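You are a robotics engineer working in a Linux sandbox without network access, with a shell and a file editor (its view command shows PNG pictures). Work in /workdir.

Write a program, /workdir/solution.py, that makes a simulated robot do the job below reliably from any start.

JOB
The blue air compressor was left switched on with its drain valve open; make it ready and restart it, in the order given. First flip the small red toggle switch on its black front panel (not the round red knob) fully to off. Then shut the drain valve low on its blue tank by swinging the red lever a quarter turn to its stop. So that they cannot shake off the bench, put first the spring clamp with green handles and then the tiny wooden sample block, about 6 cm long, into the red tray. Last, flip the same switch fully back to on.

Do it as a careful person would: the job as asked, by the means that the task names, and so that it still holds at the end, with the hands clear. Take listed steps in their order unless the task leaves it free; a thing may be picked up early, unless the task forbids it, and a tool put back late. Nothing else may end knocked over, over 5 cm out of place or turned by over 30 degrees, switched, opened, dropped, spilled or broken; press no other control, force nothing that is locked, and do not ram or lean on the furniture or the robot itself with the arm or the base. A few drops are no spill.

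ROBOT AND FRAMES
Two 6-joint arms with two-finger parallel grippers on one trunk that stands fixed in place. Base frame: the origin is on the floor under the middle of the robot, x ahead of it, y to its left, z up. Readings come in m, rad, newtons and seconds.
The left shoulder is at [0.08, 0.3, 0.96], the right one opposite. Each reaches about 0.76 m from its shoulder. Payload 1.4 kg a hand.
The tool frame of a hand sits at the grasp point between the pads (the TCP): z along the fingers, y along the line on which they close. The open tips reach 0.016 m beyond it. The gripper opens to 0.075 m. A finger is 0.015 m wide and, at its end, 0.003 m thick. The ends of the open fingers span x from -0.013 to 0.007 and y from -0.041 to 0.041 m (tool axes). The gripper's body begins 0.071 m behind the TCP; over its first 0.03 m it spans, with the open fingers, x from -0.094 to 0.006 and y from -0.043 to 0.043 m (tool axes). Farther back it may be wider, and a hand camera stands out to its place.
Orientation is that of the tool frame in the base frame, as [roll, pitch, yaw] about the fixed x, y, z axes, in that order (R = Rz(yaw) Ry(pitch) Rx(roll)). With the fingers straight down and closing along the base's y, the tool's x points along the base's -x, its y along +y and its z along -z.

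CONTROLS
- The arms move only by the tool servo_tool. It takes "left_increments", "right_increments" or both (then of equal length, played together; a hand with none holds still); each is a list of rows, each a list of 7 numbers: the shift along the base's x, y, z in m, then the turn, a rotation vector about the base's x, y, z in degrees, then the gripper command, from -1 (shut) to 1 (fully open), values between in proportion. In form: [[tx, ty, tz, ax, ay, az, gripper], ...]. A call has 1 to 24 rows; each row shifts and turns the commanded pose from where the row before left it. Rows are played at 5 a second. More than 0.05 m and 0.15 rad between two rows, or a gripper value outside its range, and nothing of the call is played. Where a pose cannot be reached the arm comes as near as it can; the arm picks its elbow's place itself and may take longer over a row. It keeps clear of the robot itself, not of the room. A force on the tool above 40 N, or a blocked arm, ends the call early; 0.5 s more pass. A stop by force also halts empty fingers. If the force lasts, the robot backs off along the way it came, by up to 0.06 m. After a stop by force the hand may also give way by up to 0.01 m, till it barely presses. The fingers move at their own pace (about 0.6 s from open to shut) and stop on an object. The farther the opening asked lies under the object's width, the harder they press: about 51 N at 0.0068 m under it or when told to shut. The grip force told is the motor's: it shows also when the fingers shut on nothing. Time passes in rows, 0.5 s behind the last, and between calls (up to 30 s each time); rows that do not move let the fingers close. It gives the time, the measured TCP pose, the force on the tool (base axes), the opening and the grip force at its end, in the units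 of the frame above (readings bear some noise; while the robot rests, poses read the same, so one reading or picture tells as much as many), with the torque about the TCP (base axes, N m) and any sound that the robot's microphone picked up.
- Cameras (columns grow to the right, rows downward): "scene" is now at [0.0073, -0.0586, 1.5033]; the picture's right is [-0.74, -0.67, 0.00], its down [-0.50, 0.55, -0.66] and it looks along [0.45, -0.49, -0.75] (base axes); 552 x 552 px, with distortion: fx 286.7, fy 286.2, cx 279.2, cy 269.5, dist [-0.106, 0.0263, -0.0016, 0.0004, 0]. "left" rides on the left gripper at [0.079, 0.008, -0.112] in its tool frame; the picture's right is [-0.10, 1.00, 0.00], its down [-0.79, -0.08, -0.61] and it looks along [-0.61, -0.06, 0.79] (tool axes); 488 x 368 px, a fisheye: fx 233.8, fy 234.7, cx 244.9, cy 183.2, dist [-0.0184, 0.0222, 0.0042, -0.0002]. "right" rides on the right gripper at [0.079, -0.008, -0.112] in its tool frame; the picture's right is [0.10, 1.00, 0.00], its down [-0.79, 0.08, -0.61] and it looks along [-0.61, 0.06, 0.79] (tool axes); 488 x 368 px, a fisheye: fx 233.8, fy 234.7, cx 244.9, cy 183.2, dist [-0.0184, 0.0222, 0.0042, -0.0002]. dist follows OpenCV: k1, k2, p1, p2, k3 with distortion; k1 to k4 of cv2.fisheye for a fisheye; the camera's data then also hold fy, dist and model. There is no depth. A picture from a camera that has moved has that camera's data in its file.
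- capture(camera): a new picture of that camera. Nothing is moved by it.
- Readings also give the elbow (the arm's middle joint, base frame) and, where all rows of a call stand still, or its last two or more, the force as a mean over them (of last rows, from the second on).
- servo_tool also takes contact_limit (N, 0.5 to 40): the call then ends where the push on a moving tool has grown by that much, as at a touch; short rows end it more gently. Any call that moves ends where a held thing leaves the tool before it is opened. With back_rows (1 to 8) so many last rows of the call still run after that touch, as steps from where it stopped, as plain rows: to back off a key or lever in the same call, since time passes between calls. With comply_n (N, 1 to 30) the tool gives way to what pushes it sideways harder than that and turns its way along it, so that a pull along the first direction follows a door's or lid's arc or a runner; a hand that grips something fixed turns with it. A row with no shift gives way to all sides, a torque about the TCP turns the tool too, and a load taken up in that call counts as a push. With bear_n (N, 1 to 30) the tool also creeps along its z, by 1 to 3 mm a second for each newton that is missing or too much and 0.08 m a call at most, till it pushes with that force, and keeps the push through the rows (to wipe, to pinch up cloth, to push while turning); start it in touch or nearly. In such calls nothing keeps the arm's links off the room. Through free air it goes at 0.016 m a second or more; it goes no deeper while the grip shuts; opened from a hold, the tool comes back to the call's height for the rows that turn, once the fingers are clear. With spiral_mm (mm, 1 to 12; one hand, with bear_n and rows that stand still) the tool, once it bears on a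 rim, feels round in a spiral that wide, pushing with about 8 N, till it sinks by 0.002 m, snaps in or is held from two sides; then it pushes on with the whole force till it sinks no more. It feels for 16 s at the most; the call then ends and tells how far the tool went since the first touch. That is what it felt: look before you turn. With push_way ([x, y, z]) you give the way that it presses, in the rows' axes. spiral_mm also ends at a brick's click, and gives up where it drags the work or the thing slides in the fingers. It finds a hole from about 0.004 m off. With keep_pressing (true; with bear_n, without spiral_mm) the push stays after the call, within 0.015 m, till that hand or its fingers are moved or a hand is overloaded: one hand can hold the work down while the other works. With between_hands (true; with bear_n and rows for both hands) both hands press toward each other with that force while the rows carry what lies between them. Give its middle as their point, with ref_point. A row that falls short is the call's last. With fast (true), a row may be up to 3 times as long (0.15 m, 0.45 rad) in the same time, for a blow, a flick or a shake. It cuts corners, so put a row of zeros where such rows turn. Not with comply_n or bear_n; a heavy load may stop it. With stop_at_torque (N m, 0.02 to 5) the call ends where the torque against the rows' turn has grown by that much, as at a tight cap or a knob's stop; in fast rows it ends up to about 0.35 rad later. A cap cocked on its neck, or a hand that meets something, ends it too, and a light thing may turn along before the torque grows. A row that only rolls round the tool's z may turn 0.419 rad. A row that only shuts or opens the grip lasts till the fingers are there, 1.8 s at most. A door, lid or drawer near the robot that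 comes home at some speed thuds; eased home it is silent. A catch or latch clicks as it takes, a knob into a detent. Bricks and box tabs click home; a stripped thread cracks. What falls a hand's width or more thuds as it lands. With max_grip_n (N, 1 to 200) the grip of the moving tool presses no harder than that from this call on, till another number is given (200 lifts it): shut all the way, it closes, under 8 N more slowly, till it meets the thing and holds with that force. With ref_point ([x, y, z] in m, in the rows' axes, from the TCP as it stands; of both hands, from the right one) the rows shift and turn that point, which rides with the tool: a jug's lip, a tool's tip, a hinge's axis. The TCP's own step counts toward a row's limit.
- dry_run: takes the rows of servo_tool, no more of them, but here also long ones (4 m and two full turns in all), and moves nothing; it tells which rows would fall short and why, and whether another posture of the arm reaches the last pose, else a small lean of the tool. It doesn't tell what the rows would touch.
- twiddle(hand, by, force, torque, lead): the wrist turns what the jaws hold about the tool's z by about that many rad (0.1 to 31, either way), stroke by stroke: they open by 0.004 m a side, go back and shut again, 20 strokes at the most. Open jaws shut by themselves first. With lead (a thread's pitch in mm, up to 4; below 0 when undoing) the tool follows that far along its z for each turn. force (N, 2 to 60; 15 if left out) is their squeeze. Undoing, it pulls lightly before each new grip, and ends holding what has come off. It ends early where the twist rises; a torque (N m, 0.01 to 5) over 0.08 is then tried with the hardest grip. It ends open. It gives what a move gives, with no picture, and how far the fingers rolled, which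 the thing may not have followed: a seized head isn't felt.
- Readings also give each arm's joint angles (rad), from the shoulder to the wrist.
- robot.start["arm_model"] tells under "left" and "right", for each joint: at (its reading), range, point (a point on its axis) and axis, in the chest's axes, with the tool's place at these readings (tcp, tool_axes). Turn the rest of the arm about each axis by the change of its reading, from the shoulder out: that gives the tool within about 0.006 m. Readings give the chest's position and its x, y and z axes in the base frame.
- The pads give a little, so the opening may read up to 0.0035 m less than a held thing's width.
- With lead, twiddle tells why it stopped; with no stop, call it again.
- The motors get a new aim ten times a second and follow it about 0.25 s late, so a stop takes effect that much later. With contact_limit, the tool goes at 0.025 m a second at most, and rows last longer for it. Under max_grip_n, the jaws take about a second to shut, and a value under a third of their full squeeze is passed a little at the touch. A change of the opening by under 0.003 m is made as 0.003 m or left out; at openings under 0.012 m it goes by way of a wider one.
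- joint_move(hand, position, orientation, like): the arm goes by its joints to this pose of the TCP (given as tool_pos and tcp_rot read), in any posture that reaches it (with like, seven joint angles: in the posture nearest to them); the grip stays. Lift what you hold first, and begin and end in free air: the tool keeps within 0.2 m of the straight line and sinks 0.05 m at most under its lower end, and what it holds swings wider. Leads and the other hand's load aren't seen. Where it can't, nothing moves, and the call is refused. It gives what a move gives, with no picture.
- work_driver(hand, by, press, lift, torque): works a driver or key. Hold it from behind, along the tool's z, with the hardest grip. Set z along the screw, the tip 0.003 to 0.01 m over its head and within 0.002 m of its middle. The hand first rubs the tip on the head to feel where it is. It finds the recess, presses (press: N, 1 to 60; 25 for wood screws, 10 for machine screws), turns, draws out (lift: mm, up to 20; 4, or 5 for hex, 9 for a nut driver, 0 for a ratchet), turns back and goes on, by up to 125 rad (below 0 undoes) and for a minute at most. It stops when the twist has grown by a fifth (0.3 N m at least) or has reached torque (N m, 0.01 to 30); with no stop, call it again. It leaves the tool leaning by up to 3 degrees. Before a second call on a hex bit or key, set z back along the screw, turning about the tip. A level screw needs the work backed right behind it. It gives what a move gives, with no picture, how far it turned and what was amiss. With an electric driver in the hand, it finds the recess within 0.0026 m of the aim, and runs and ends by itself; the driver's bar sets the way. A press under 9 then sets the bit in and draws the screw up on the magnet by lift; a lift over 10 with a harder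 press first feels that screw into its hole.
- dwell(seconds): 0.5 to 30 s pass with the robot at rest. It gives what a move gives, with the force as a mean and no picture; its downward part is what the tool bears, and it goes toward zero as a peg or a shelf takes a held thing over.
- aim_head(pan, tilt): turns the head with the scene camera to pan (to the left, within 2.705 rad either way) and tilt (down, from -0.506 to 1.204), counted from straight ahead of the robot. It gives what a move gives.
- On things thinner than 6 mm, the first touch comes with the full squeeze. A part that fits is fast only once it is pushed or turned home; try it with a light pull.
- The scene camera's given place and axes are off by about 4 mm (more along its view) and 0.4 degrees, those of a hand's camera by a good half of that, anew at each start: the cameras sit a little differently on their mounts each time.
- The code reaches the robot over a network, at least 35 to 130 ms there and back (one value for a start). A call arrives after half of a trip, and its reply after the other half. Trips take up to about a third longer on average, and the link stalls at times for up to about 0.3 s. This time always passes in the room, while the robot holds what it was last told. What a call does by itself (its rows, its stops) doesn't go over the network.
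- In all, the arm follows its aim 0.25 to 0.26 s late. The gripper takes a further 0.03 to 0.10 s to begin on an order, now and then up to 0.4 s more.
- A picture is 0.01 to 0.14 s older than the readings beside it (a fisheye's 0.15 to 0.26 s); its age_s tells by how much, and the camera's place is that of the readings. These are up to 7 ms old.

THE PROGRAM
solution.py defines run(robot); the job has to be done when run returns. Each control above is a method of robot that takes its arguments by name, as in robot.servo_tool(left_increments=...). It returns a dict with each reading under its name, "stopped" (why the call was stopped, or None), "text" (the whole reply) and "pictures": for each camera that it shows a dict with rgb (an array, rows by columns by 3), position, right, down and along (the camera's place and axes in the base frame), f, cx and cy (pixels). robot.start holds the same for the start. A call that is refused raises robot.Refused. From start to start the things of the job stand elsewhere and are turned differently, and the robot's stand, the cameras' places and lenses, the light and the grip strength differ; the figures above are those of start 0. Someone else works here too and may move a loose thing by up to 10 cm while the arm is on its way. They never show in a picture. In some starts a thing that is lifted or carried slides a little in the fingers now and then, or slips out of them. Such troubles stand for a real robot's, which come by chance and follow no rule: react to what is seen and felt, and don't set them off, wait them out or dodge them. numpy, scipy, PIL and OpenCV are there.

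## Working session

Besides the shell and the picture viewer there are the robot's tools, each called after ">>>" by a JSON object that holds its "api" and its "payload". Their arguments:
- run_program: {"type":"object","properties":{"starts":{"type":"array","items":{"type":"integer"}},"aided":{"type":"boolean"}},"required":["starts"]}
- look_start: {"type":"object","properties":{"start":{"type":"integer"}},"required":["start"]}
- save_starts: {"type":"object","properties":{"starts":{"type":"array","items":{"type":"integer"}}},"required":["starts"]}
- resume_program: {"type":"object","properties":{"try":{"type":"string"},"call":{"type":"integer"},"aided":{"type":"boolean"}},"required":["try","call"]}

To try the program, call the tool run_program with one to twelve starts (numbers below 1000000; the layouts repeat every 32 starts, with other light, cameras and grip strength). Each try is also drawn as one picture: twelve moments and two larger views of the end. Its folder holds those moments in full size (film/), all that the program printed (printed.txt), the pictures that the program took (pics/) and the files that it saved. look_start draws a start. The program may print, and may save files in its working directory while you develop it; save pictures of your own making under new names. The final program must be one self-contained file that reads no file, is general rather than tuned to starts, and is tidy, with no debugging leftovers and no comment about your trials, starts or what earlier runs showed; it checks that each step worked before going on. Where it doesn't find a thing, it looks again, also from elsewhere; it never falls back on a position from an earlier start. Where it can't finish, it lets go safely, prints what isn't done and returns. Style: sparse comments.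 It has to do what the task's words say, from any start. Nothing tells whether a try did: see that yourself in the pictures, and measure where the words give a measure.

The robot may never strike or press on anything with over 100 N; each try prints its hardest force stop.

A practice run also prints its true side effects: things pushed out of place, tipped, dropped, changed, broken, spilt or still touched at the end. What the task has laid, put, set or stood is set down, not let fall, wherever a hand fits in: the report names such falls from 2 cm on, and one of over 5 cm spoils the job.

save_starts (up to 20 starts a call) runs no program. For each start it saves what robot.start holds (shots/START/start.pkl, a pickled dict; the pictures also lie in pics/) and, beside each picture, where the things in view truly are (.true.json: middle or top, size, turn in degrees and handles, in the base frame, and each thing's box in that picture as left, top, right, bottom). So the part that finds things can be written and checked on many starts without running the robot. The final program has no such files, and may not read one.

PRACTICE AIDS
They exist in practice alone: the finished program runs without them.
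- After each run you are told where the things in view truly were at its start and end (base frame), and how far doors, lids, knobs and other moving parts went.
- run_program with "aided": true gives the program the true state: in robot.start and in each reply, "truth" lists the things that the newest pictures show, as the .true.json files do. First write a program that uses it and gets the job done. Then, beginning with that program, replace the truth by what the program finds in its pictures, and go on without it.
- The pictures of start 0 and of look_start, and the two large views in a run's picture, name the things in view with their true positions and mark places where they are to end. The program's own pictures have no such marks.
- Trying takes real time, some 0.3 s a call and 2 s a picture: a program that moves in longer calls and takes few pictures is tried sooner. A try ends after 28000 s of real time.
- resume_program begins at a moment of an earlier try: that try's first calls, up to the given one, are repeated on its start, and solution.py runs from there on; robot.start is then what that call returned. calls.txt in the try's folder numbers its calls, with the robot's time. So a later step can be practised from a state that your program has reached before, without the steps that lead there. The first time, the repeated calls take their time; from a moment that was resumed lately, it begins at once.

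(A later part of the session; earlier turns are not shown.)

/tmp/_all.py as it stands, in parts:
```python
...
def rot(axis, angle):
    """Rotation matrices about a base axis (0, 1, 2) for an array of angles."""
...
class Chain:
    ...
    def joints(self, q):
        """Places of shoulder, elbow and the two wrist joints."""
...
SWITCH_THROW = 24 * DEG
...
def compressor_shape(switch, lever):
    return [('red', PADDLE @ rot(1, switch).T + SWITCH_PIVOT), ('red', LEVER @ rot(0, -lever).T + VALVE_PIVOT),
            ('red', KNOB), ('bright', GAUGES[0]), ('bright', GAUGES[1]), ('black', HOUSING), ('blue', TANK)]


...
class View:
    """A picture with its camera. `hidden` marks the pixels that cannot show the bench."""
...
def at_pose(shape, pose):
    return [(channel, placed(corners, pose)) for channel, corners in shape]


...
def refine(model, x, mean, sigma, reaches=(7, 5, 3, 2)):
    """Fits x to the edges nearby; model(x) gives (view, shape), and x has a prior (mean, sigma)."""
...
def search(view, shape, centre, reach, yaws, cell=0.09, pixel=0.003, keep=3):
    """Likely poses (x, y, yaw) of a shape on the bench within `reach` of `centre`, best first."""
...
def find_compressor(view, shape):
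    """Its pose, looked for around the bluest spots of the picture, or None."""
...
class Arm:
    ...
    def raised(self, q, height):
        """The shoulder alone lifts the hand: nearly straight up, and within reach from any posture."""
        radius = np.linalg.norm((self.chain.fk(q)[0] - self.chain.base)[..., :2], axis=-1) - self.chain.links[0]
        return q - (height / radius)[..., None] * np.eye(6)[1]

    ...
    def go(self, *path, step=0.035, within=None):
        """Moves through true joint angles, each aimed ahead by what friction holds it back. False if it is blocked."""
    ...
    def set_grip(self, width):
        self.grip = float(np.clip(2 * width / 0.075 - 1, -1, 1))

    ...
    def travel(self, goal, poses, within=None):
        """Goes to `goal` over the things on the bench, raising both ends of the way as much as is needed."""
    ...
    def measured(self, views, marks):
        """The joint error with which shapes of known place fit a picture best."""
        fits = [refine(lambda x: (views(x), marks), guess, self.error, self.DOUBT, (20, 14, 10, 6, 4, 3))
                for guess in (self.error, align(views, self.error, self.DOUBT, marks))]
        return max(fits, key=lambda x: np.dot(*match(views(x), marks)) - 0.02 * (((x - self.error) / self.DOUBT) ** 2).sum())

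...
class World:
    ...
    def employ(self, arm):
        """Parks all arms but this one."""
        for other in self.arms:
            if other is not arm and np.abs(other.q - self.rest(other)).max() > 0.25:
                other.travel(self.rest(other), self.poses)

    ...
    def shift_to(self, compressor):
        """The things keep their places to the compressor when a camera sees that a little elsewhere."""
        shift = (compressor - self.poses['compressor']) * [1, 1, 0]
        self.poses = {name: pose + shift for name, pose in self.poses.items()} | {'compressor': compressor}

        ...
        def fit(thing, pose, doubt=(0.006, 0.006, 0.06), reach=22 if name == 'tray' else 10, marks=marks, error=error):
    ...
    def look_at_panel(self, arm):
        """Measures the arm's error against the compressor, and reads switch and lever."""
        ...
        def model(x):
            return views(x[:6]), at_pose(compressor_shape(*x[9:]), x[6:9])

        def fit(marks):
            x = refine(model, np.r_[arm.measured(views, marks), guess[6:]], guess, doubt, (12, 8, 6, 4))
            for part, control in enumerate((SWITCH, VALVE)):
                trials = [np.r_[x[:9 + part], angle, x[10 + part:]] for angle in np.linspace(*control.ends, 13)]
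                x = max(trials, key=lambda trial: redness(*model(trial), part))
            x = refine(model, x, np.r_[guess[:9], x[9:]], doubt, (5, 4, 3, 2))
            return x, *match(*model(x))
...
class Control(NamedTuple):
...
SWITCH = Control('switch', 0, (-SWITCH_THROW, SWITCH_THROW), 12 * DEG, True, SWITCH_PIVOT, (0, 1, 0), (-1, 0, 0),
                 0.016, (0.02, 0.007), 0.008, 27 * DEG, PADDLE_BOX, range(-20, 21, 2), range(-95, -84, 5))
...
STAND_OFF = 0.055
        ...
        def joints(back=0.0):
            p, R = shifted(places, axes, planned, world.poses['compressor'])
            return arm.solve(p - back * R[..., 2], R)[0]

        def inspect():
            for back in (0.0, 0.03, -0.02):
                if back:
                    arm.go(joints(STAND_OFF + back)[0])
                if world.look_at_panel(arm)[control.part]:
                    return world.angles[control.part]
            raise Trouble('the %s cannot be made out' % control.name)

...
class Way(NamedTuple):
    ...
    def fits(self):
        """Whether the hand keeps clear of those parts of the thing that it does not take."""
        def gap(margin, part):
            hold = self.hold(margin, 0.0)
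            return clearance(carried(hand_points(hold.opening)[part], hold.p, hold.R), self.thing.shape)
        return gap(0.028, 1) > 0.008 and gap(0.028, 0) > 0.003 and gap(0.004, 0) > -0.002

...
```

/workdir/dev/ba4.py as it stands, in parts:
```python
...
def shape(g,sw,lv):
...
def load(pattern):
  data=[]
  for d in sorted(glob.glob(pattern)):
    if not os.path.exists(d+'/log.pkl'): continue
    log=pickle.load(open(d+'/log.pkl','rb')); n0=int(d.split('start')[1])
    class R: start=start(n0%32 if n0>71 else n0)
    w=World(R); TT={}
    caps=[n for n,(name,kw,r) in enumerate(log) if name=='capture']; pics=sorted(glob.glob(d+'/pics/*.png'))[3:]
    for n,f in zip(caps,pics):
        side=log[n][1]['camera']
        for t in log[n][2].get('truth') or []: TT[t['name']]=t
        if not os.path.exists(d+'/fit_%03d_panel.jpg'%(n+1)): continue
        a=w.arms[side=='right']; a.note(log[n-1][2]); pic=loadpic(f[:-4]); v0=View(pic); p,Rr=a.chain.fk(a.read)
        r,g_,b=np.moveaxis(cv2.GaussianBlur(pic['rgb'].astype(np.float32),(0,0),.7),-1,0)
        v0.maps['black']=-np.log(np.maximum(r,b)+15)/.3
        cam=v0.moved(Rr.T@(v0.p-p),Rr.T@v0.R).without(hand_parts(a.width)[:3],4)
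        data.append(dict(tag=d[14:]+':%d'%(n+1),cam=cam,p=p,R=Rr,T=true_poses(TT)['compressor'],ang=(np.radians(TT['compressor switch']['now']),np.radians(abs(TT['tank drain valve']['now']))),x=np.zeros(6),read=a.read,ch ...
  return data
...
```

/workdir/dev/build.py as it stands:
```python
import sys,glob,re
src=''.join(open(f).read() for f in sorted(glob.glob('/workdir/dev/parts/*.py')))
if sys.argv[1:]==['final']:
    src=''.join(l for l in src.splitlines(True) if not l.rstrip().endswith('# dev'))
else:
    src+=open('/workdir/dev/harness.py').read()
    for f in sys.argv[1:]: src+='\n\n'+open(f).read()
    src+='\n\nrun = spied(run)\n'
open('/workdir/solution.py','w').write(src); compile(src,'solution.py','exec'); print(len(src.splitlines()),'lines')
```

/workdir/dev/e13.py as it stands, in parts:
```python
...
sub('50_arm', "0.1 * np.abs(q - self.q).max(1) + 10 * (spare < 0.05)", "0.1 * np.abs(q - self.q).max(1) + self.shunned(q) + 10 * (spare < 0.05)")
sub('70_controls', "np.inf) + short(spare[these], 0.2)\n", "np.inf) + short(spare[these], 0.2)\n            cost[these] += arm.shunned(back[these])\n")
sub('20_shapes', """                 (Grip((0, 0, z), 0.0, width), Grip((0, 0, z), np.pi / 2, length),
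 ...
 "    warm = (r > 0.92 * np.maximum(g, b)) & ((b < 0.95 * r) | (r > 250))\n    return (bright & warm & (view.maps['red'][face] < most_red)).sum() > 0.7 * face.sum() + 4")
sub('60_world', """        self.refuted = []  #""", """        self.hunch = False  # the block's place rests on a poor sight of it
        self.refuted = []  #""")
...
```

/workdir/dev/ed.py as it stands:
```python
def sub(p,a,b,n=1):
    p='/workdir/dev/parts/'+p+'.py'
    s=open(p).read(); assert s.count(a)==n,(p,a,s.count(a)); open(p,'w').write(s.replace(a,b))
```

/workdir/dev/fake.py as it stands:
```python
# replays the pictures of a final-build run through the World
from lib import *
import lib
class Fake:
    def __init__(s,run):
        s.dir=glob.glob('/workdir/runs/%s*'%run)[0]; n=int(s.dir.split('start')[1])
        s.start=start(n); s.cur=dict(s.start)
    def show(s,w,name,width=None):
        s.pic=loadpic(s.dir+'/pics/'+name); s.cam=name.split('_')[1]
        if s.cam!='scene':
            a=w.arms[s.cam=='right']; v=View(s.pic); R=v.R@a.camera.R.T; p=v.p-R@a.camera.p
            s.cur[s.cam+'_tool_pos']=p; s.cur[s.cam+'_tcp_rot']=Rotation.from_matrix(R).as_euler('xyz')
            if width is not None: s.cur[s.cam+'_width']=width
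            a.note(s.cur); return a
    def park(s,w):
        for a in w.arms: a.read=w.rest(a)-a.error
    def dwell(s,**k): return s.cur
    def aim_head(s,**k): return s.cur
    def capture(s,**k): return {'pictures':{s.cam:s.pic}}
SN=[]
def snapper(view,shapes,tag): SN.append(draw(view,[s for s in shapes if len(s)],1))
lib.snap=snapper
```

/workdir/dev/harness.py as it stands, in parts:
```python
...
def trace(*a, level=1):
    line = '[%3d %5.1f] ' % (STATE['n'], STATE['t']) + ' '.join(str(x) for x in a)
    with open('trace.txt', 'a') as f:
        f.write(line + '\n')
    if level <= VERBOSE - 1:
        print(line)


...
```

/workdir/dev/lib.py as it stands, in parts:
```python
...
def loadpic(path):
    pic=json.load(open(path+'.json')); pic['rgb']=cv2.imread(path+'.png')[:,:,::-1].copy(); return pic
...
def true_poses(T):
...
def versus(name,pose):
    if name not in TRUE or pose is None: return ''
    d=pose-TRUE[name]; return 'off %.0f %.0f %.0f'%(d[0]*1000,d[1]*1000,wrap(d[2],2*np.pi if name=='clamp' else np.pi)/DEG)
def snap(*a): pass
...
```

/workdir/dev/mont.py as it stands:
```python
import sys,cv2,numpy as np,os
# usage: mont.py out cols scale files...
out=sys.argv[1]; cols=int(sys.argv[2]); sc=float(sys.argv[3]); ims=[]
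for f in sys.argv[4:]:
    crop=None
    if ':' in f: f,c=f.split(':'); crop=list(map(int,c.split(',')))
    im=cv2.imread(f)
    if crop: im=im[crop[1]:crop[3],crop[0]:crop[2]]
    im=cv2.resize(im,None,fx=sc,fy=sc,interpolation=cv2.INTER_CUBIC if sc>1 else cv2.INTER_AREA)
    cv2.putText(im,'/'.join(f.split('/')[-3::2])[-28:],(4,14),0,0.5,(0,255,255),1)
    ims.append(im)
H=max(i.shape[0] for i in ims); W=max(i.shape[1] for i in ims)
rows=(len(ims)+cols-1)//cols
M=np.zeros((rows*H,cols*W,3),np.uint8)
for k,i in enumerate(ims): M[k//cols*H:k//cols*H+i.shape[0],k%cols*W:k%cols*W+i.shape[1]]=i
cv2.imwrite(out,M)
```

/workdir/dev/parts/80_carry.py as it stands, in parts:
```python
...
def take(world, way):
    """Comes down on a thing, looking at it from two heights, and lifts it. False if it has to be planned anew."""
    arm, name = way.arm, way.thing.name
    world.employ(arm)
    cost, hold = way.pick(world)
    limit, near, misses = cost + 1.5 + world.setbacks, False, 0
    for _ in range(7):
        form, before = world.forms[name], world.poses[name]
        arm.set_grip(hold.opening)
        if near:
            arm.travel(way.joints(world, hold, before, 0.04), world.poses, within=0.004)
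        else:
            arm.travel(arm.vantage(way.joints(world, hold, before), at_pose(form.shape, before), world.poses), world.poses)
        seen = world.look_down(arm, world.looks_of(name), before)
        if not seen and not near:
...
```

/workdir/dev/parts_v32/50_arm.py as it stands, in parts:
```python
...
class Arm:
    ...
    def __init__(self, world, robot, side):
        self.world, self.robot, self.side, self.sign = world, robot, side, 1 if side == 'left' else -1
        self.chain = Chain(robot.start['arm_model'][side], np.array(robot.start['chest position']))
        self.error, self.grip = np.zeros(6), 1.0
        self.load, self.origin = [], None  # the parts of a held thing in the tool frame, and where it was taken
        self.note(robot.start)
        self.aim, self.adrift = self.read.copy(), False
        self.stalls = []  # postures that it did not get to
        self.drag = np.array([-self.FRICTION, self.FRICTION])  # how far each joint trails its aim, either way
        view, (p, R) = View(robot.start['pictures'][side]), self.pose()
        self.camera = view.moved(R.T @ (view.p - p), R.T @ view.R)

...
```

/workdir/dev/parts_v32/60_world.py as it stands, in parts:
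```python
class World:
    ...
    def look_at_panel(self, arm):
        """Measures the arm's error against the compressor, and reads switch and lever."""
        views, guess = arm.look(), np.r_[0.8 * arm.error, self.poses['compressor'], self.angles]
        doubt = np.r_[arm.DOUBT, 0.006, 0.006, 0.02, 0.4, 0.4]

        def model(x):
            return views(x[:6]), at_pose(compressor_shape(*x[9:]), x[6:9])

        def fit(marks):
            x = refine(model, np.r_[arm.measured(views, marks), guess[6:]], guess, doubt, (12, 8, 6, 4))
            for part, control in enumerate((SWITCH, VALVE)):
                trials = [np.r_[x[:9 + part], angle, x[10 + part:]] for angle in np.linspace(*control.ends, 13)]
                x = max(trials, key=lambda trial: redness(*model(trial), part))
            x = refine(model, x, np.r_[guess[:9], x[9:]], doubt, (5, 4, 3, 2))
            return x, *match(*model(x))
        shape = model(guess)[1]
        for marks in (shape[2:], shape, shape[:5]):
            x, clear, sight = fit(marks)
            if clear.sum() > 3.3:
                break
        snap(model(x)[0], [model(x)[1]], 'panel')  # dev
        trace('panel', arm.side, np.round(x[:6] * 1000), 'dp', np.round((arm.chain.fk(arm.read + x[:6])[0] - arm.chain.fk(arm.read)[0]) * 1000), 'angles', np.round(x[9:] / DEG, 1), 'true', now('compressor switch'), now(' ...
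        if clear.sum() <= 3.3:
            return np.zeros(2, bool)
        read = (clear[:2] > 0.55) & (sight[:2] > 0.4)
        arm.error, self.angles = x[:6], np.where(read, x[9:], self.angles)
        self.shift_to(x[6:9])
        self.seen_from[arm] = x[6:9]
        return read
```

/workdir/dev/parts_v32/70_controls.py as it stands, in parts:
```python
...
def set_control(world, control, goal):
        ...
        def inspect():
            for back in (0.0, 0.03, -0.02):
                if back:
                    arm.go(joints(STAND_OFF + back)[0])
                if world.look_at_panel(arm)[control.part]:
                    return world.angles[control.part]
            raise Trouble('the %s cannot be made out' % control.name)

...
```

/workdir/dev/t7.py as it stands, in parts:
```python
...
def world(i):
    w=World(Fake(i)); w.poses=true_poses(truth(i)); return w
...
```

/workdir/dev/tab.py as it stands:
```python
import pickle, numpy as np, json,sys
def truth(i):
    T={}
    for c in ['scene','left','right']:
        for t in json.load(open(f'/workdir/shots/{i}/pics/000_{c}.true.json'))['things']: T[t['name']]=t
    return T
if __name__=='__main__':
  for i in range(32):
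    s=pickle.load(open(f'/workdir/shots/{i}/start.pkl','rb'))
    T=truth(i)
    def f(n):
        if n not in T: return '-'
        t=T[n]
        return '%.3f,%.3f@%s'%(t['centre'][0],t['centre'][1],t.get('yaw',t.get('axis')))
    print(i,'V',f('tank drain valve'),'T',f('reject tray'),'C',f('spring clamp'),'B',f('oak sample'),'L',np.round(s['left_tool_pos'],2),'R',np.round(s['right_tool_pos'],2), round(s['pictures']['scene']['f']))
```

```bash
cd /workdir/dev; export OMP_NUM_THREADS=1 OPENBLAS_NUM_THREADS=1; (python t76.py 0 2 1.5 0.032 > /tmp/o0 2>&1 & python t76.py 1 2 1.5 0.032 > /tmp/o1 2>&1; wait); cat /tmp/o0 /tmp/o1; python - <<'EOF'
import glob,re,numpy as np
# how often was a control unread, and what did the head camera get wrong
n=0;un=[]
for f in sorted(glob.glob('/workdir/runs/0[2-5]*/trace.txt')):
    if f.split('/')[3]<'023': continue
    cur=None
    for l in open(f):
        m=re.search(r'stroke (switch|valve)',l)
        if m: cur=int(m[1]=='valve')
        m=re.search(r'^\[\s*(\d+).*panel (\w+) \[(.*?)\] dp \[(.*?)\] angles \[(.*?)\] true (\S+) (\S+) \[(.*?)\] \[(.*?)\]',l)
        if m and cur is not None:
            c,s=(np.array(m[k].split(),float) for k in (8,9)); n+=1
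            if c[cur]<=.55 or s[cur]<=.44: un.append((f.split('/')[3],m[1],cur,c[cur],s[cur]))
print(n,len(un)); print(un)
EOF
```

```text
028_start109:168 [False False] [ 0. -0.] [-42.  -7.  -4.] [ 13.  28. -54.  -9.  37.  71.] 0.032 0.7s
028_start126:14 [False False] [ 0. -0.] [ 32.   8. -11.] [-14. -11. -16.  18.  -9.   7.] -0.032 0.8s
028_start42:36 [False False] [ 0. -0.] [ 23. -18. -49.] [   9.  -15.  -33. -197.  -13.   65.] -0.032 0.9s
028_start62:15 [False False] [0. 0.] [36. 15. 31.] [ -5.  19.  29.  21.  15. -26.] -0.032 0.8s
030_start130:36 [False False] [ 0. -0.] [ 39.  15. -26.] [-13. -23. -10. -29. -34. -15.] -0.032 0.7s
030_start131:163 [False False] [ 0. -0.] [-42. -17. -31.] [  7.  -9. -10. -72. -49. -81.] 0.032 0.6s
030_start134:21 [ True False] [-6.  0.] [34. 20. -3.] [ -1. -16.  19. -30.  52. -77.] -0.032 0.7s
032_start169:14 [False False] [0. 0.] [37.  8.  6.] [-14. -20.  12.  46.  16.  56.] -0.032 0.8s
032_start173:24 [ True  True] [13. -1.] [2. 3. 5.] [  8.  34.  20. -73. -22.  45.] -0.032 0.3s
042_start223:182 [False False] [0. 0.] [50.  5. 21.] [  2. -13.  49.  38.   5. -64.] -0.032 0.8s
047_start1048:41 [ True  True] [-10.   1.] [-8. -1. -3.] [   1.   14.    9.  109.  -29. -104.] 0.032 0.8s
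047_start216:49 [False False] [ 0. -0.] [ 22. -10. -32.] [  28.    6.  -30.  -59.   35. -170.] -0.032 0.8s
047_start219:68 [ True  True] [ 3. -1.] [-7. -3.  3.] [  7.  -5.   6. -86.   4.  47.] 0.032 0.3s
051_start1083:15 [ True  True] [-1. -1.] [-6. -7. -5.] [ 17.  10. -37.  55.  21. -62.] 0.032 0.2s
ok/unread/wrong [70  9  5] rms dp [4.643 3.016 1.666] rms err [16. 17. 25. 33. 26. 12.] 36s
029_start129:14 [False False] [ 0. -0.] [32. 10. -4.] [ -5.   1.  -3. -11.   2. -12.] -0.032 0.7s
029_start134:13 [False False] [ 0. -0.] [36. 22. 30.] [-14.  12.  24.  50.  53.   0.] -0.032 0.7s
030_start135:162 [False False] [ 0. -0.] [-39.   5.  15.] [-14.   6.   9.  29.  19.   1.] 0.032 0.7s
032_start152:207 [ True  True] [2. 7.] [9. 2. 2.] [ -3.  18.  -9. -66. -47. -48.] -0.032 0.2s
032_start173:27 [False False] [ 0. -0.] [ 40.  10. -27.] [ 14. -20.  14. -81.  39. -82.] -0.032 0.7s
032_start187:189 [False False] [0. 0.] [-40.  -0.  17.] [ -0.  14. -28. 104.  -9. -27.] 0.032 0.7s
032_start191:14 [False False] [0. 0.] [ 37.   2. -19.] [ -3.  -9.   5. -73.  54.  31.] -0.032 0.8s
042_start194:37 [False False] [ 0. -0.] [ 40.  25. -37.] [-32. -43.  -4. -28. -31. -29.] -0.032 0.8s
042_start219:15 [False False] [0. 0.] [ 48.  19. -32.] [-11. -24.  -6. -63.  17.  53.] -0.032 0.8s
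047_start207:15 [False False] [ 0. -0.] [-42. -12.  21.] [ 18.   7.  14.  50.   2. -56.] 0.032 0.8s
047_start207:162 [False False] [ 0. -0.] [-34.  -1. -24.] [   5.  -22.   -9.    7.   67. -144.] 0.032 0.8s
047_start219:186 [ True  True] [-2.  5.] [ 1.  1. -2.] [  1.  15.   8. 161.  -3. 111.] -0.032 0.3s
ok/unread/wrong [71 10  2] rms dp [2.537 1.757 2.001] rms err [17. 19. 32. 42. 25. 12.] 35s
1171 0
[]
```

```bash
cd /workdir/dev; cat > e16.py <<'EOF'
from ed import sub
sub('60_world', """        doubt = np.r_[arm.DOUBT, 0.006, 0.006, 0.02, 0.4, 0.4]
""", """        doubt = np.r_[arm.DOUBT, [0.006 if arm in self.seen_from else 0.012] * 2, 0.02, 0.4, 0.4]
""")
sub('60_world', """        def fit(marks):
            x = refine(model, np.r_[arm.measured(views, marks), guess[6:]], guess, doubt, (12, 8, 6, 4))
""", """        def fit(marks, farther):
            x = np.r_[guess[:6], guess[6:8] * (1 + farther / np.hypot(*guess[6:8])), guess[8:]]
            x = refine(model, np.r_[arm.measured(views, model(x)[1][marks]), x[6:]], guess, doubt, (12, 8, 6, 4))
""")
sub('60_world', """        shape = model(guess)[1]
        for marks in (shape[2:], shape, shape[:5]):
            x, clear, sight = fit(marks)
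            if clear.sum() > 3.3:
                break
""", """        fits = []  # the head camera is least sure of how far off the compressor stands
        for trial in itertools.product((np.s_[2:], np.s_[:], np.s_[:5]), (0.0, -0.025, 0.025)):
            fits.append(fit(*trial))
            x, clear, sight = max(fits, key=lambda entry: entry[1].sum())
            if clear.sum() > 4.6:
                break
""")
sub('60_world', """        self.seen_from[arm] = x[6:9]
        return read
""", """        self.seen_from[arm], arm.error_at_panel = x[6:9], x[:6]
        return read

    def recall_panel(self, arm):
        \"\"\"Goes back to what this arm last measured in front of the panel.\"\"\"
        if arm in self.seen_from:
            arm.error = arm.error_at_panel
            self.shift_to(self.seen_from[arm])
""")
sub('50_arm', """        self.error, self.grip = np.zeros(6), 1.0
""", """        self.error, self.error_at_panel, self.grip = np.zeros(6), np.zeros(6), 1.0
""")
sub('70_controls', """            for back in (0.0, 0.03, -0.02):
                if back:
                    arm.go(joints(STAND_OFF + back)[0])
                if world.look_at_panel(arm)[control.part]:
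                    return world.angles[control.part]
""", """            for back, up in ((0.0, 0.0), (0.03, 0.0), (0.03, 0.03), (0.015, 0.015)):
                if back:
                    arm.go(arm.raised(joints(STAND_OFF + back)[0], np.array(up)))
                if world.look_at_panel(arm)[control.part]:
                    return world.angles[control.part]
""")
sub('70_controls', """        world.employ(arm)
        arm.set_grip(opening)
""", """        world.employ(arm)
        world.recall_panel(arm)
        arm.set_grip(opening)
""")
EOF
python e16.py; export OMP_NUM_THREADS=1 OPENBLAS_NUM_THREADS=1; (python t76.py 0 2 1.5 0.032 > /tmp/o0 2>&1 & python t76.py 1 2 1.5 0.032 > /tmp/o1 2>&1; wait); cat /tmp/o0 /tmp/o1;  (python t76.py 0 2 1.0 0.012 > /tmp/o0 2>&1 & python t76.py 1 2 1.0 0.012 > /tmp/o1 2>&1; wait); cat /tmp/o0 /tmp/o1; python t74.py | grep panel
```

```text
029_start128:13 [ True  True] [-11.  -1.] [ 0. -0. -3.] [-24. -48.  24. 105.  49. -23.] 0.032 0.6s
032_start173:24 [ True  True] [11. -1.] [1. 2. 3.] [  8.  34.  20. -73. -22.  45.] -0.032 0.3s
032_start188:14 [ True  True] [11.  1.] [ 0. -1.  3.] [  -7.    8.    2. -135.   13.  -12.] 0.032 0.5s
ok/unread/wrong [81  0  3] rms dp [0.987 0.906 1.351] rms err [12. 11. 18. 26. 20. 10.] 38s
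029_start139:14 [ True  True] [10. -1.] [-1.  0.  2.] [  3.  11. -12. -61. -73.  51.] 0.032 0.5s
ok/unread/wrong [82  0  1] rms dp [1.14  0.91  1.694] rms err [11. 13. 20. 32. 22. 11.] 42s
ok/unread/wrong [84  0  0] rms dp [0.539 0.494 0.839] rms err [ 7.  7. 11. 17. 15.  6.] 31s
ok/unread/wrong [83  0  0] rms dp [0.634 0.498 1.073] rms err [ 7.  8. 13. 20. 17.  7.] 28s
016 [-0.46  0.75  1.1  -0.27 -0.49 -1.59] panel left [  5.  10.   3.  59. -34.  51.] dp [  2.   9. -24.] angles [32.  91.5] true None None [0.9 1.  1.  0.9 0.  0.7 0.7] [0.5 1. ]
019 [-0.49  0.67  1.27 -0.32 -0.5  -1.59] panel left [  4.  12.   7.  55. -34.  52.] dp [  1.   9. -26.] angles [26.6 87.4] true None None [1.  1.  1.  1.  0.  0.5 0.7] [0.7 1. ]
023 [-0.45  0.72  1.16 -0.34 -0.45 -1.65] panel left [  2.   8.   4.  64. -30.  50.] dp [  2.   6. -25.] angles [27.6 90.4] true None None [1.  1.  0.9 1.  0.  0.8 0.6] [1. 1.]
043 [-0.45  0.62  1.33 -0.41 -0.42 -1.64] panel left [  5.   8.   6.  64. -27.  48.] dp [  3.   7. -26.] angles [-23.5  87.9] true None None [1.  1.  1.  1.  0.  0.6 0.7] [1. 1.]
047 [-0.31  0.75  1.42 -0.48 -0.09 -1.82] panel left [  5.   4.   3.  71. -17.  52.] dp [ -0.   6. -24.] angles [-24.   88.3] true None None [1.  1.  0.9 1.  0.9 0.7 0.7] [1. 1.]
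050 [-0.31  0.84  1.29 -0.43 -0.12 -1.83] panel left [  5.   1.   2.  82. -16.  49.] dp [ -1.   6. -23.] angles [-26.   88.4] true None None [1.  1.  0.9 0.7 0.8 0.8 0.7] [1. 1.]
073 [-0.31  0.74  1.44 -0.49 -0.11 -1.82] panel left [  4.   0.   3.  83. -18.  47.] dp [ -1.   6. -24.] angles [-22.7  54.9] true None None [1.  1.  0.9 1.  0.9 0.7 0.7] [1. 1.]
077 [-0.3   0.79  1.41 -0.5  -0.01 -1.9 ] panel left [  4.   2.   5.  74. -19.  51.] dp [ -1.   5. -23.] angles [-23.4  54.4] true None None [1.  1.  0.9 1.  1.  0.7 0.7] [1. 1.]
080 [-0.29  0.88  1.26 -0.44 -0.   -1.91] panel left [  3.  -3.   3.  92. -19.  45.] dp [ -1.   5. -23.] angles [-24.2  54.2] true None None [1.  1.  0.9 0.7 0.8 0.8 0.7] [1. 1.]
102 [-0.29  0.8   1.41 -0.51 -0.01 -1.9 ] panel left [  3.  -3.   4.  90. -19.  48.] dp [ -1.   5. -23.] angles [-23.   -0.5] true None None [1.  1.  0.9 1.  1.  0.6 0.7] [1. 1.]
217 [-0.47  0.81  1.21 -0.55 -0.43 -1.56] panel left [  8.  29. -25.  65. -14.  52.] dp [  8.   5. -26.] angles [-22.9  -0.1] true None None [1.  1.  1.  0.9 0.  0.4 0.6] [0.3 1. ]
220 [-0.49  0.73  1.37 -0.63 -0.47 -1.56] panel left [  8.  27. -17.  61. -15.  51.] dp [  8.   5. -26.] angles [-22.3   0.7] true None None [1.  1.  1.  1.  0.  0.3 0.7] [0.8 1. ]
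223 [-0.45  0.88  1.08 -0.5  -0.42 -1.56] panel left [  6.  21. -15.  69.  -8.  51.] dp [  6.   3. -26.] angles [-24.5   0.1] true None None [1.  1.  1.  1.  0.  0.2 0.6] [0.3 1. ]
236 [-0.46  0.88  1.19 -0.7  -0.44 -1.61] panel left [ 10.  26. -33.  87.   3.  42.] dp [ 10.   2. -25.] angles [24.  -0.6] true None None [0.7 1.  1.  0.9 0.  0.2 0.7] [0.2 1. ]
239 [-0.49  0.8   1.36 -0.77 -0.46 -1.61] panel left [ 11.  23. -26.  85.  -4.  41.] dp [ 10.   4. -26.] angles [23.   0.8] true None None [1.  1.  1.  1.  0.  0.5 0.8] [0.7 1. ]
242 [-0.45  0.94  1.06 -0.61 -0.42 -1.61] panel left [  8.  19. -21.  85.   2.  40.] dp [  8.   2. -25.] angles [-16.    1.3] true None None [0.  1.  1.  0.9 0.  0.2 0.6] [0. 1.]
```

```bash
cd /workdir/dev; python - <<'EOF'
from ed import sub
sub('60_world', """        \"\"\"Goes back to what this arm last measured in front of the panel.\"\"\"
        if arm in self.seen_from:
            arm.error = arm.error_at_panel
            self.shift_to(self.seen_from[arm])
""", """        \"\"\"Goes back to what was last measured in front of the panel, by this arm if it has been there.\"\"\"
        if arm in self.seen_from:
            arm.error = arm.error_at_panel
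        if self.seen_from:
            self.shift_to(self.seen_from[max(self.seen_from, key=lambda witness: witness is arm)])
""")
EOF
cat > t77.py <<'EOF'
# head camera's compressor error, and the fingertips' true distance from the paddle at the first look
from lib import *
import lib
lib.VERB=0
k,n=int(sys.argv[1]),int(sys.argv[2])
for d in sorted(glob.glob('/workdir/runs/033*')+glob.glob('/workdir/runs/04[3458]*')+glob.glob('/workdir/runs/052*'))[k::n]:
    s=int(d.split('start')[1]); T=true_poses(truth(s%32))['compressor']
    pics=sorted(f[:-4] for f in glob.glob(d+'/pics/*.png') if not os.path.basename(f).startswith('000'))
    hand=next(f for f in pics if not f.endswith('scene')); head=pics[pics.index(hand)-1]
    v=View(loadpic(head)); sh=compressor_shape(SWITCH_THROW,np.pi/2); pose=find_compressor(v,sh)
    if pose is None: print(s,'none'); continue
    pose=refine(lambda x:(v,at_pose(sh,x)),pose,pose,(.02,.02,.05))
    e=(pose-T)[:2]@rot(2,T[2])[:2,:2]; print(s,'%.0f %.0f'%tuple(e*1000),flush=True)
EOF
export OMP_NUM_THREADS=1 OPENBLAS_NUM_THREADS=1; (python t77.py 0 2 > /tmp/o0 2>&1 & python t77.py 1 2 > /tmp/o1 2>&1; wait); cat /tmp/o0 /tmp/o1 | sort -k2 -n | tr '\n' ';'
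```

```text
1041 -21 4;1104 -13 10;1028 -11 -0;1043 -10 8;1039 -8 7;1044 -6 7;1048 -6 6;1016 -5 4;1017 -5 3;1035 -5 10;1058 -5 7;1012 -4 1;1021 -4 7;1046 -4 3;1103 -4 11;1026 -3 7;1050 -3 -2;1052 -3 0;1014 -2 -1;1045 -2 -1;1010 -1 7;1027 -1 -2;1033 -1 4;1054 -1 -2;1024 0 8;1038 1 -1;1053 1 -6;1015 2 -2;1049 2 -7;1051 2 6;1030 3 2;1034 3 3;1102 3 -1;1029 5 1;1109 5 4;1018 6 2;1022 6 0;1042 6 -8;1100 6 -0;1025 7 -1;1063 7 3;1108 7 6;1037 8 -0;1040 8 2;1082 8 -0;1083 8 -3;1107 8 3;1020 9 2;1047 9 3;1078 9 6;1106 9 2;1057 11 1;1080 11 -3;1105 11 5;1011 12 3;1061 12 8;1066 13 2;1111 15 5;1019 16 10;1023 16 -3;1032 17 12;1069 17 4;1013 18 3;1071 18 11;1101 18 -4;1036 23 6;1110 23 3;1031 26 -2;
```

```bash
cd /workdir/dev; python - <<'EOF'
from ed import sub
sub('70_controls', """        arm.travel(joints(STAND_OFF)[0], world.poses)
        if abs(inspect() - angle)""", """        unseen = control is SWITCH and not world.seen_from  # by the head camera alone, the paddle may be nearer than thought
        arm.travel(joints(STAND_OFF + 0.02 * unseen)[0], world.poses)
        if abs(inspect() - angle)""")
EOF
cd ..; for r in 052_start1105 048_start1063 048_start1066; do echo $r; ls runs/$r/pics | grep png | sort -n | tr '\n' ' '; echo; done
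```

```text
052_start1105
000_left.png 000_right.png 000_scene.png 008_scene.png 011_scene.png 015_left.png 018_left.png 038_left.png 042_left.png 045_left.png 069_left.png 072_left.png 076_left.png 095_left.png 099_left.png 102_left.png 117_left.png 122_scene.png 126_scene.png 130_scene.png 134_left.png 139_left.png 142_left.png 147_left.png 150_left.png 154_left.png 166_left.png 177_left.png 183_scene.png 187_left.png 191_left.png 201_left.png 203_left.png 216_left.png 220_left.png 223_left.png 241_left.png 
048_start1063
000_left.png 000_right.png 000_scene.png 009_scene.png 014_scene.png 018_left.png 021_left.png 042_left.png 046_left.png 049_left.png 072_left.png 076_left.png 079_left.png 099_left.png 105_scene.png 109_left.png 112_left.png 123_left.png 139_left.png 144_scene.png 148_left.png 152_left.png 173_left.png 175_left.png 186_left.png 189_left.png 192_left.png 210_left.png 
048_start1066
000_left.png 000_right.png 000_scene.png 008_scene.png 011_scene.png 015_right.png 018_right.png 039_right.png 043_right.png 046_right.png 069_right.png 073_right.png 076_right.png 095_right.png 101_scene.png 105_right.png 108_right.png 121_right.png 136_right.png 141_scene.png 145_right.png 148_right.png 161_right.png 163_right.png 173_right.png 177_right.png 181_right.png 200_right.png 
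```

```bash
cd /workdir; C=120,40,360,240; A=runs/052_start1105/pics; B=runs/048_start1063/pics; D=runs/048_start1066/pics; python dev/mont.py /tmp/m1.png 4 1.5 $A/015_left.png:$C $A/038_left.png:$C $A/220_left.png:$C $A/241_left.png:$C $B/018_left.png:$C $B/042_left.png:$C $B/189_left.png:$C $B/210_left.png:$C $D/015_right.png:$C $D/039_right.png:$C $D/177_right.png:$C $D/200_right.png:$C; python dev/build.py
```

```text
1792 lines
```

View /tmp/m1.png

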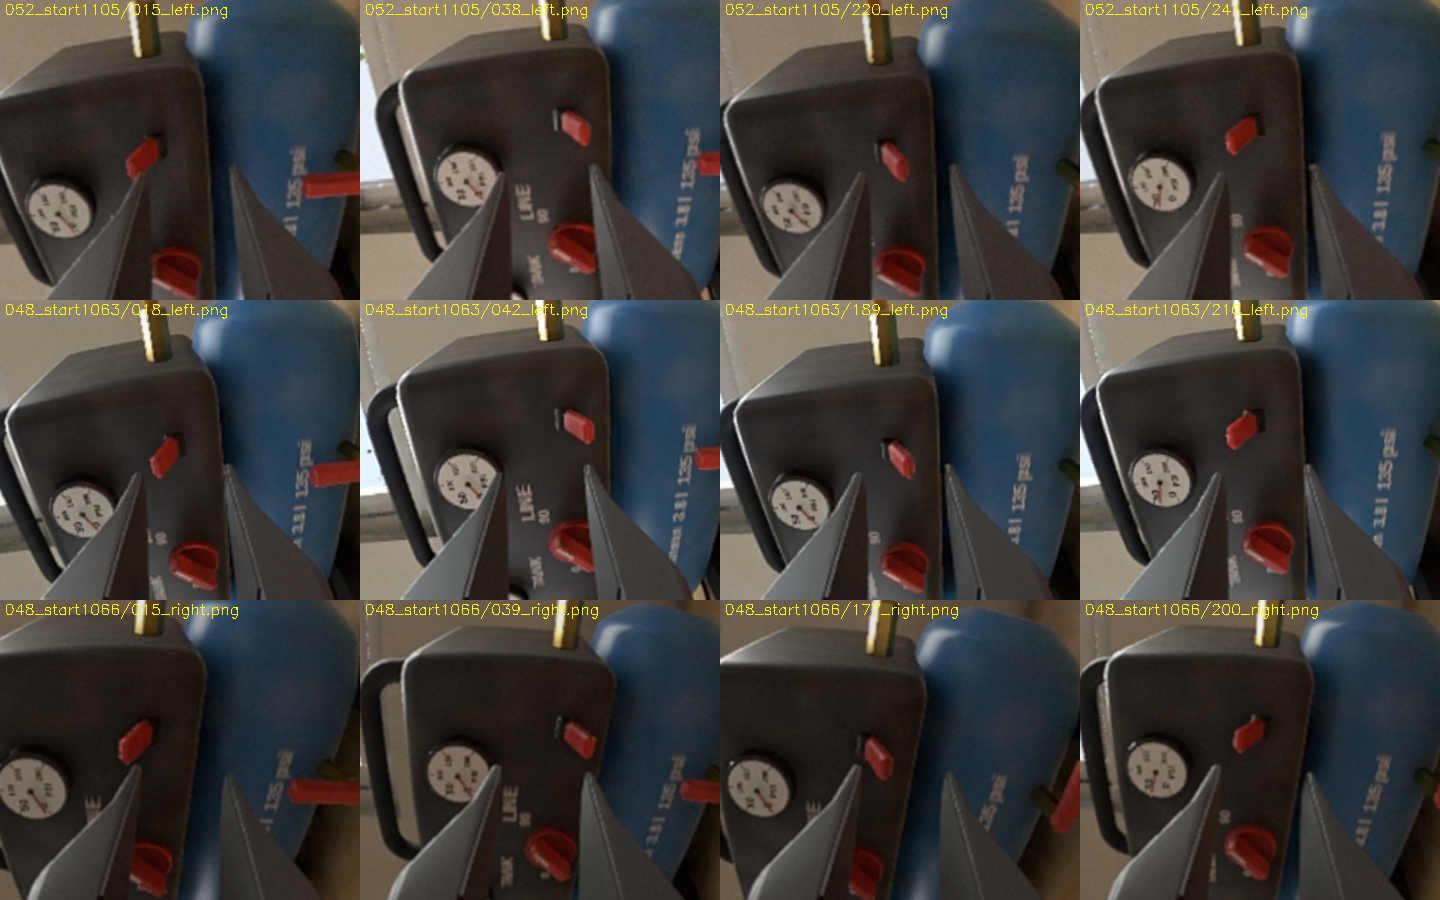

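>>> {"api": "run_program", "payload": {"starts": [1110,1031,1036,1041], "aided": true}}

```text
start 1110: the program ran to its end; ended at 370 s after 212 calls; force stops 0; side effects: none; picture: runs/054_start1110/film.png
truly, at the start (base frame, m): compressor switch middle [0.731, 0.03, 1.064], turned to 24.0 degrees (shut -24.0, open 24.0); tank drain valve middle [0.737, 0.06, 0.951], turned to 90.0 degrees (shut 0.0, open 90.0); spring clamp middle [0.47, 0.172, 0.89], turned 70.0 degrees; reject tray middle [0.558, -0.095, 0.91], turned 90.0 degrees; oak sample middle [0.411, 0.042, 0.889], turned -19.0 degrees; nailer safety nose middle [0.44, -0.242, 0.906], slid to -0.0 (shut 0.0, open 0.006); brad nailer middle [0.537, -0.345, 0.906], turned 90.0 degrees; newel block middle [0.53, 0.35, 0.924], turned -10.0 degrees; spring clamp handle middle [0.51, 0.167, 0.89], turned to -0.0 degrees (shut 0.0, open 38.0); nailer magazine middle [0.56, -0.251, 0.904], slid to 0.0 (shut 0.0, open 0.11); pulls drawer middle [0.564, -0.173, 0.761], slid to 0.0 (shut 0.0, open 0.328); hinges drawer middle [0.564, 0.443, 0.761], slid to 0.0 (shut 0.0, open 0.328); nailer magazine catch middle [0.625, -0.236, 0.906], turned to -0.0 degrees (shut 0.0, open 14.0); niche back middle [0.43, -0.7, 0.886], turned -93.0 degrees
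truly, at the end (base frame, m): compressor switch middle [0.731, 0.03, 1.064], turned to 24.0 degrees (shut -24.0, open 24.0); tank drain valve middle [0.738, 0.04, 0.931], turned to -0.0 degrees (shut 0.0, open 90.0); spring clamp middle [0.598, -0.1, 0.894], turned -90.0 degrees; reject tray middle [0.557, -0.095, 0.91], turned 90.0 degrees; oak sample middle [0.513, -0.141, 0.893], turned -90.0 degrees; vise jaw middle [0.32, 0.65, 0.955], slid to 0.0493 (shut 0.0, open 0.1); nailer trigger middle [0.494, -0.365, 0.906], slid to -0.0 (shut 0.0, open 0.006); brad nailer middle [0.537, -0.345, 0.906], turned 90.0 degrees; vise screw middle [0.251, 0.618, 0.888], turned to 3547.5 degrees (shut 0.0, open 7200.0); nailer safety nose middle [0.44, -0.242, 0.906], slid to -0.0 (shut 0.0, open 0.006); niche back middle [0.43, -0.7, 0.886], turned -93.0 degrees; newel block middle [0.53, 0.35, 0.924], turned -10.0 degrees; nailer magazine middle [0.56, -0.251, 0.904], slid to 0.0 (shut 0.0, open 0.11); staple gun lever middle [0.631, -0.754, 1.004], turned to -0.0 degrees (shut 0.0, open 24.0); nailer magazine catch middle [0.625, -0.236, 0.906], turned to -0.0 degrees (shut 0.0, open 14.0)
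truly, parts that move: compressor switch turns from -24 (shut) to 24 (open) degrees: 24 at the start, -24 to 24 on the way, 24 at the end; tank drain valve turns from 0 (shut) to 90 (open) degrees: 90 at the start, -0 to 90 on the way, -0 at the end; nailer safety nose slides from 0 (shut) to 6 (open) mm: -0 at the start, -0 to -0 on the way, -0 at the end; spring clamp handle turns from 0 (shut) to 38 (open) degrees: -0 at the start, -0 to -0 on the way, -0 at the end; nailer magazine slides from 0 (shut) to 110 (open) mm: 0 at the start, 0 to 0 on the way, 0 at the end; pulls drawer slides from 0 (shut) to 328 (open) mm: 0 at the start, 0 to 0 on the way, 0 at the end; hinges drawer slides from 0 (shut) to 328 (open) mm: 0 at the start, 0 to 0 on the way, 0 at the end; nailer magazine catch turns from 0 (shut) to 14 (open) degrees: -0 at the start, -0 to -0 on the way, -0 at the end
Done: switch off
Done: drain valve shut
Done: clamp into the tray
Done: block into the tray
Done: switch on

start 1031: the program ran to its end; ended at 315 s after 185 calls; force stops 0; side effects: none; picture: runs/054_start1031/film.png
truly, at the start (base frame, m): compressor switch middle [0.637, 0.609, 1.064], turned to 24.0 degrees (shut -24.0, open 24.0); tank drain valve middle [0.621, 0.634, 0.951], turned to 90.0 degrees (shut 0.0, open 90.0); spring clamp middle [0.385, 0.482, 0.89], turned 44.0 degrees; reject tray middle [0.603, 0.398, 0.91], turned 135.0 degrees; oak sample middle [0.468, 0.252, 0.889], turned 141.0 degrees; spring clamp handle middle [0.419, 0.459, 0.89], turned to -0.0 degrees (shut 0.0, open 38.0); nailer safety nose middle [0.624, 0.211, 0.906], slid to -0.0 (shut 0.0, open 0.006); pulls drawer middle [0.662, 0.347, 0.761], slid to 0.0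 (shut 0.0, open 0.328); nailer magazine middle [0.714, 0.289, 0.904], slid to 0.0 (shut 0.0, open 0.11)
truly, at the end (base frame, m): compressor switch middle [0.637, 0.609, 1.064], turned to 24.0 degrees (shut -24.0, open 24.0); tank drain valve middle [0.634, 0.621, 0.931], turned to -0.0 degrees (shut 0.0, open 90.0); spring clamp middle [0.628, 0.449, 0.894], turned -45.0 degrees; reject tray middle [0.603, 0.398, 0.91], turned 135.0 degrees; oak sample middle [0.564, 0.375, 0.893], turned 135.0 degrees; vise jaw middle [-0.092, 0.757, 0.955], slid to 0.0493 (shut 0.0, open 0.1); newel block middle [0.269, 0.693, 0.924], turned 35.0 degrees; vise screw middle [-0.118, 0.685, 0.888], turned to 3547.5 degrees (shut 0.0, open 7200.0)
truly, parts that move: compressor switch turns from -24 (shut) to 24 (open) degrees: 24 at the start, -24 to 24 on the way, 24 at the end; tank drain valve turns from 0 (shut) to 90 (open) degrees: 90 at the start, -0 to 90 on the way, -0 at the end; spring clamp handle turns from 0 (shut) to 38 (open) degrees: -0 at the start, -0 to -0 on the way, -0 at the end; nailer safety nose slides from 0 (shut) to 6 (open) mm: -0 at the start, -0 to -0 on the way, -0 at the end; pulls drawer slides from 0 (shut) to 328 (open) mm: 0 at the start, 0 to 0 on the way, 0 at the end; nailer magazine slides from 0 (shut) to 110 (open) mm: 0 at the start, 0 to 0 on the way, 0 at the end; air regulator knob turns from -90 (shut) to 90 (open) degrees: 45 at the start, 45 to 45 on the way, 45 at the end; safety valve ring slides from 0 (shut) to 8 (open) mm: -0 at the start, -0 to -0 on the way, -0 at the end
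Done: switch off
Done: drain valve shut
Done: clamp into the tray
Done: block into the tray
Done: switch on

start 1036: the program ran to its end; ended at 307 s after 183 calls; force stops 0; side effects: none; picture: runs/054_start1036/film.png
truly, at the start (base frame, m): compressor switch middle [0.637, 0.609, 1.064], turned to 24.0 degrees (shut -24.0, open 24.0); tank drain valve middle [0.621, 0.634, 0.951], turned to 90.0 degrees (shut 0.0, open 90.0); spring clamp middle [0.301, 0.554, 0.89], turned -138.0 degrees; reject tray middle [0.603, 0.398, 0.91], turned 135.0 degrees; nailer safety nose middle [0.624, 0.211, 0.906], slid to -0.0 (shut 0.0, open 0.006); pulls drawer middle [0.662, 0.347, 0.761], slid to 0.0 (shut 0.0, open 0.328); newel block middle [0.269, 0.693, 0.924], turned 35.0 degrees; nailer magazine middle [0.714, 0.289, 0.904], slid to 0.0 (shut 0.0, open 0.11)
truly, at the end (base frame, m): compressor switch middle [0.637, 0.609, 1.064], turned to 24.0 degrees (shut -24.0, open 24.0); tank drain valve middle [0.634, 0.621, 0.931], turned to -0.0 degrees (shut 0.0, open 90.0); spring clamp middle [0.611, 0.388, 0.894], turned 136.0 degrees; reject tray middle [0.603, 0.398, 0.91], turned 135.0 degrees; oak sample middle [0.55, 0.394, 0.893], turned -45.0 degrees; vise jaw middle [-0.092, 0.757, 0.955], slid to 0.0493 (shut 0.0, open 0.1); vise screw middle [-0.118, 0.685, 0.888], turned to 3547.5 degrees (shut 0.0, open 7200.0); newel block middle [0.269, 0.693, 0.924], turned 35.0 degrees
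truly, parts that move: compressor switch turns from -24 (shut) to 24 (open) degrees: 24 at the start, -24 to 24 on the way, 24 at the end; tank drain valve turns from 0 (shut) to 90 (open) degrees: 90 at the start, -0 to 90 on the way, -0 at the end; nailer safety nose slides from 0 (shut) to 6 (open) mm: -0 at the start, -0 to -0 on the way, -0 at the end; pulls drawer slides from 0 (shut) to 328 (open) mm: 0 at the start, 0 to 0 on the way, 0 at the end; nailer magazine slides from 0 (shut) to 110 (open) mm: 0 at the start, 0 to 0 on the way, 0 at the end; air regulator knob turns from -90 (shut) to 90 (open) degrees: 45 at the start, 45 to 45 on the way, 45 at the end; vise jaw slides from 0 (shut) to 100 (open) mm: 49.3 at the start, 49.3 to 49.3 on the way, 49.3 at the end; vise screw turns from 0 (shut) to 7200 (open) degrees: 3547.5 at the start, 3547.5 to 3547.5 on the way, 3547.5 at the end
Done: switch off
Done: drain valve shut
Done: clamp into the tray
Done: block into the tray
Done: switch on

start 1041: the program ran to its end; ended at 347 s after 179 calls; force stops 0; side effects: none; picture: runs/054_start1041/film.png
truly, at the start (base frame, m): tank drain valve middle [0.55, 0.705, 0.951], turned to 90.0 degrees (shut 0.0, open 90.0); spring clamp middle [0.25, 0.494, 0.89], turned -49.0 degrees; reject tray middle [0.532, 0.469, 0.91], turned 135.0 degrees; oak sample middle [0.39, 0.427, 0.889], turned -120.0 degrees; spring clamp handle middle [0.226, 0.462, 0.89], turned to -0.0 degrees (shut 0.0, open 38.0); nailer safety nose middle [0.553, 0.282, 0.906], slid to -0.0 (shut 0.0, open 0.006); pulls drawer middle [0.592, 0.418, 0.761], slid to 0.0 (shut 0.0, open 0.328); nailer magazine middle [0.643, 0.36, 0.904], slid to 0.0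 (shut 0.0, open 0.11); nailer trigger middle [0.678, 0.233, 0.906], slid to -0.0 (shut 0.0, open 0.006); brad nailer middle [0.694, 0.277, 0.906], turned 135.0 degrees; nailer magazine catch middle [0.68, 0.416, 0.906], turned to -0.0 degrees (shut 0.0, open 14.0)
truly, at the end (base frame, m): compressor switch middle [0.567, 0.68, 1.064], turned to 24.0 degrees (shut -24.0, open 24.0); tank drain valve middle [0.564, 0.692, 0.931], turned to -0.0 degrees (shut 0.0, open 90.0); spring clamp middle [0.542, 0.47, 0.894], turned 120.0 degrees; reject tray middle [0.532, 0.469, 0.91], turned 135.0 degrees; oak sample middle [0.494, 0.472, 0.893], turned 120.0 degrees; newel block middle [0.198, 0.764, 0.924], turned 35.0 degrees; vise jaw middle [-0.162, 0.828, 0.955], slid to 0.0493 (shut 0.0, open 0.1); vise screw middle [-0.189, 0.756, 0.888], turned to 3547.5 degrees (shut 0.0, open 7200.0); safety valve ring middle [0.428, 0.809, 1.058], slid to -0.0 (shut 0.0, open 0.008)
truly, parts that move: tank drain valve turns from 0 (shut) to 90 (open) degrees: 90 at the start, -0 to 90 on the way, -0 at the end; spring clamp handle turns from 0 (shut) to 38 (open) degrees: -0 at the start, -0 to -0 on the way, -0 at the end; nailer safety nose slides from 0 (shut) to 6 (open) mm: -0 at the start, -0 to -0 on the way, -0 at the end; pulls drawer slides from 0 (shut) to 328 (open) mm: 0 at the start, 0 to 0 on the way, 0 at the end; nailer magazine slides from 0 (shut) to 110 (open) mm: 0 at the start, 0 to 0 on the way, 0 at the end; nailer trigger slides from 0 (shut) to 6 (open) mm: -0 at the start, -0 to -0 on the way, -0 at the end; nailer magazine catch turns from 0 (shut) to 14 (open) degrees: -0 at the start, -0 to -0 on the way, -0 at the end; vise jaw slides from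 0 (shut) to 100 (open) mm: 49.3 at the start, 49.3 to 49.3 on the way, 49.3 at the end
Done: switch off
Done: drain valve shut
Done: clamp into the tray
Done: block into the tray
Done: switch on
```

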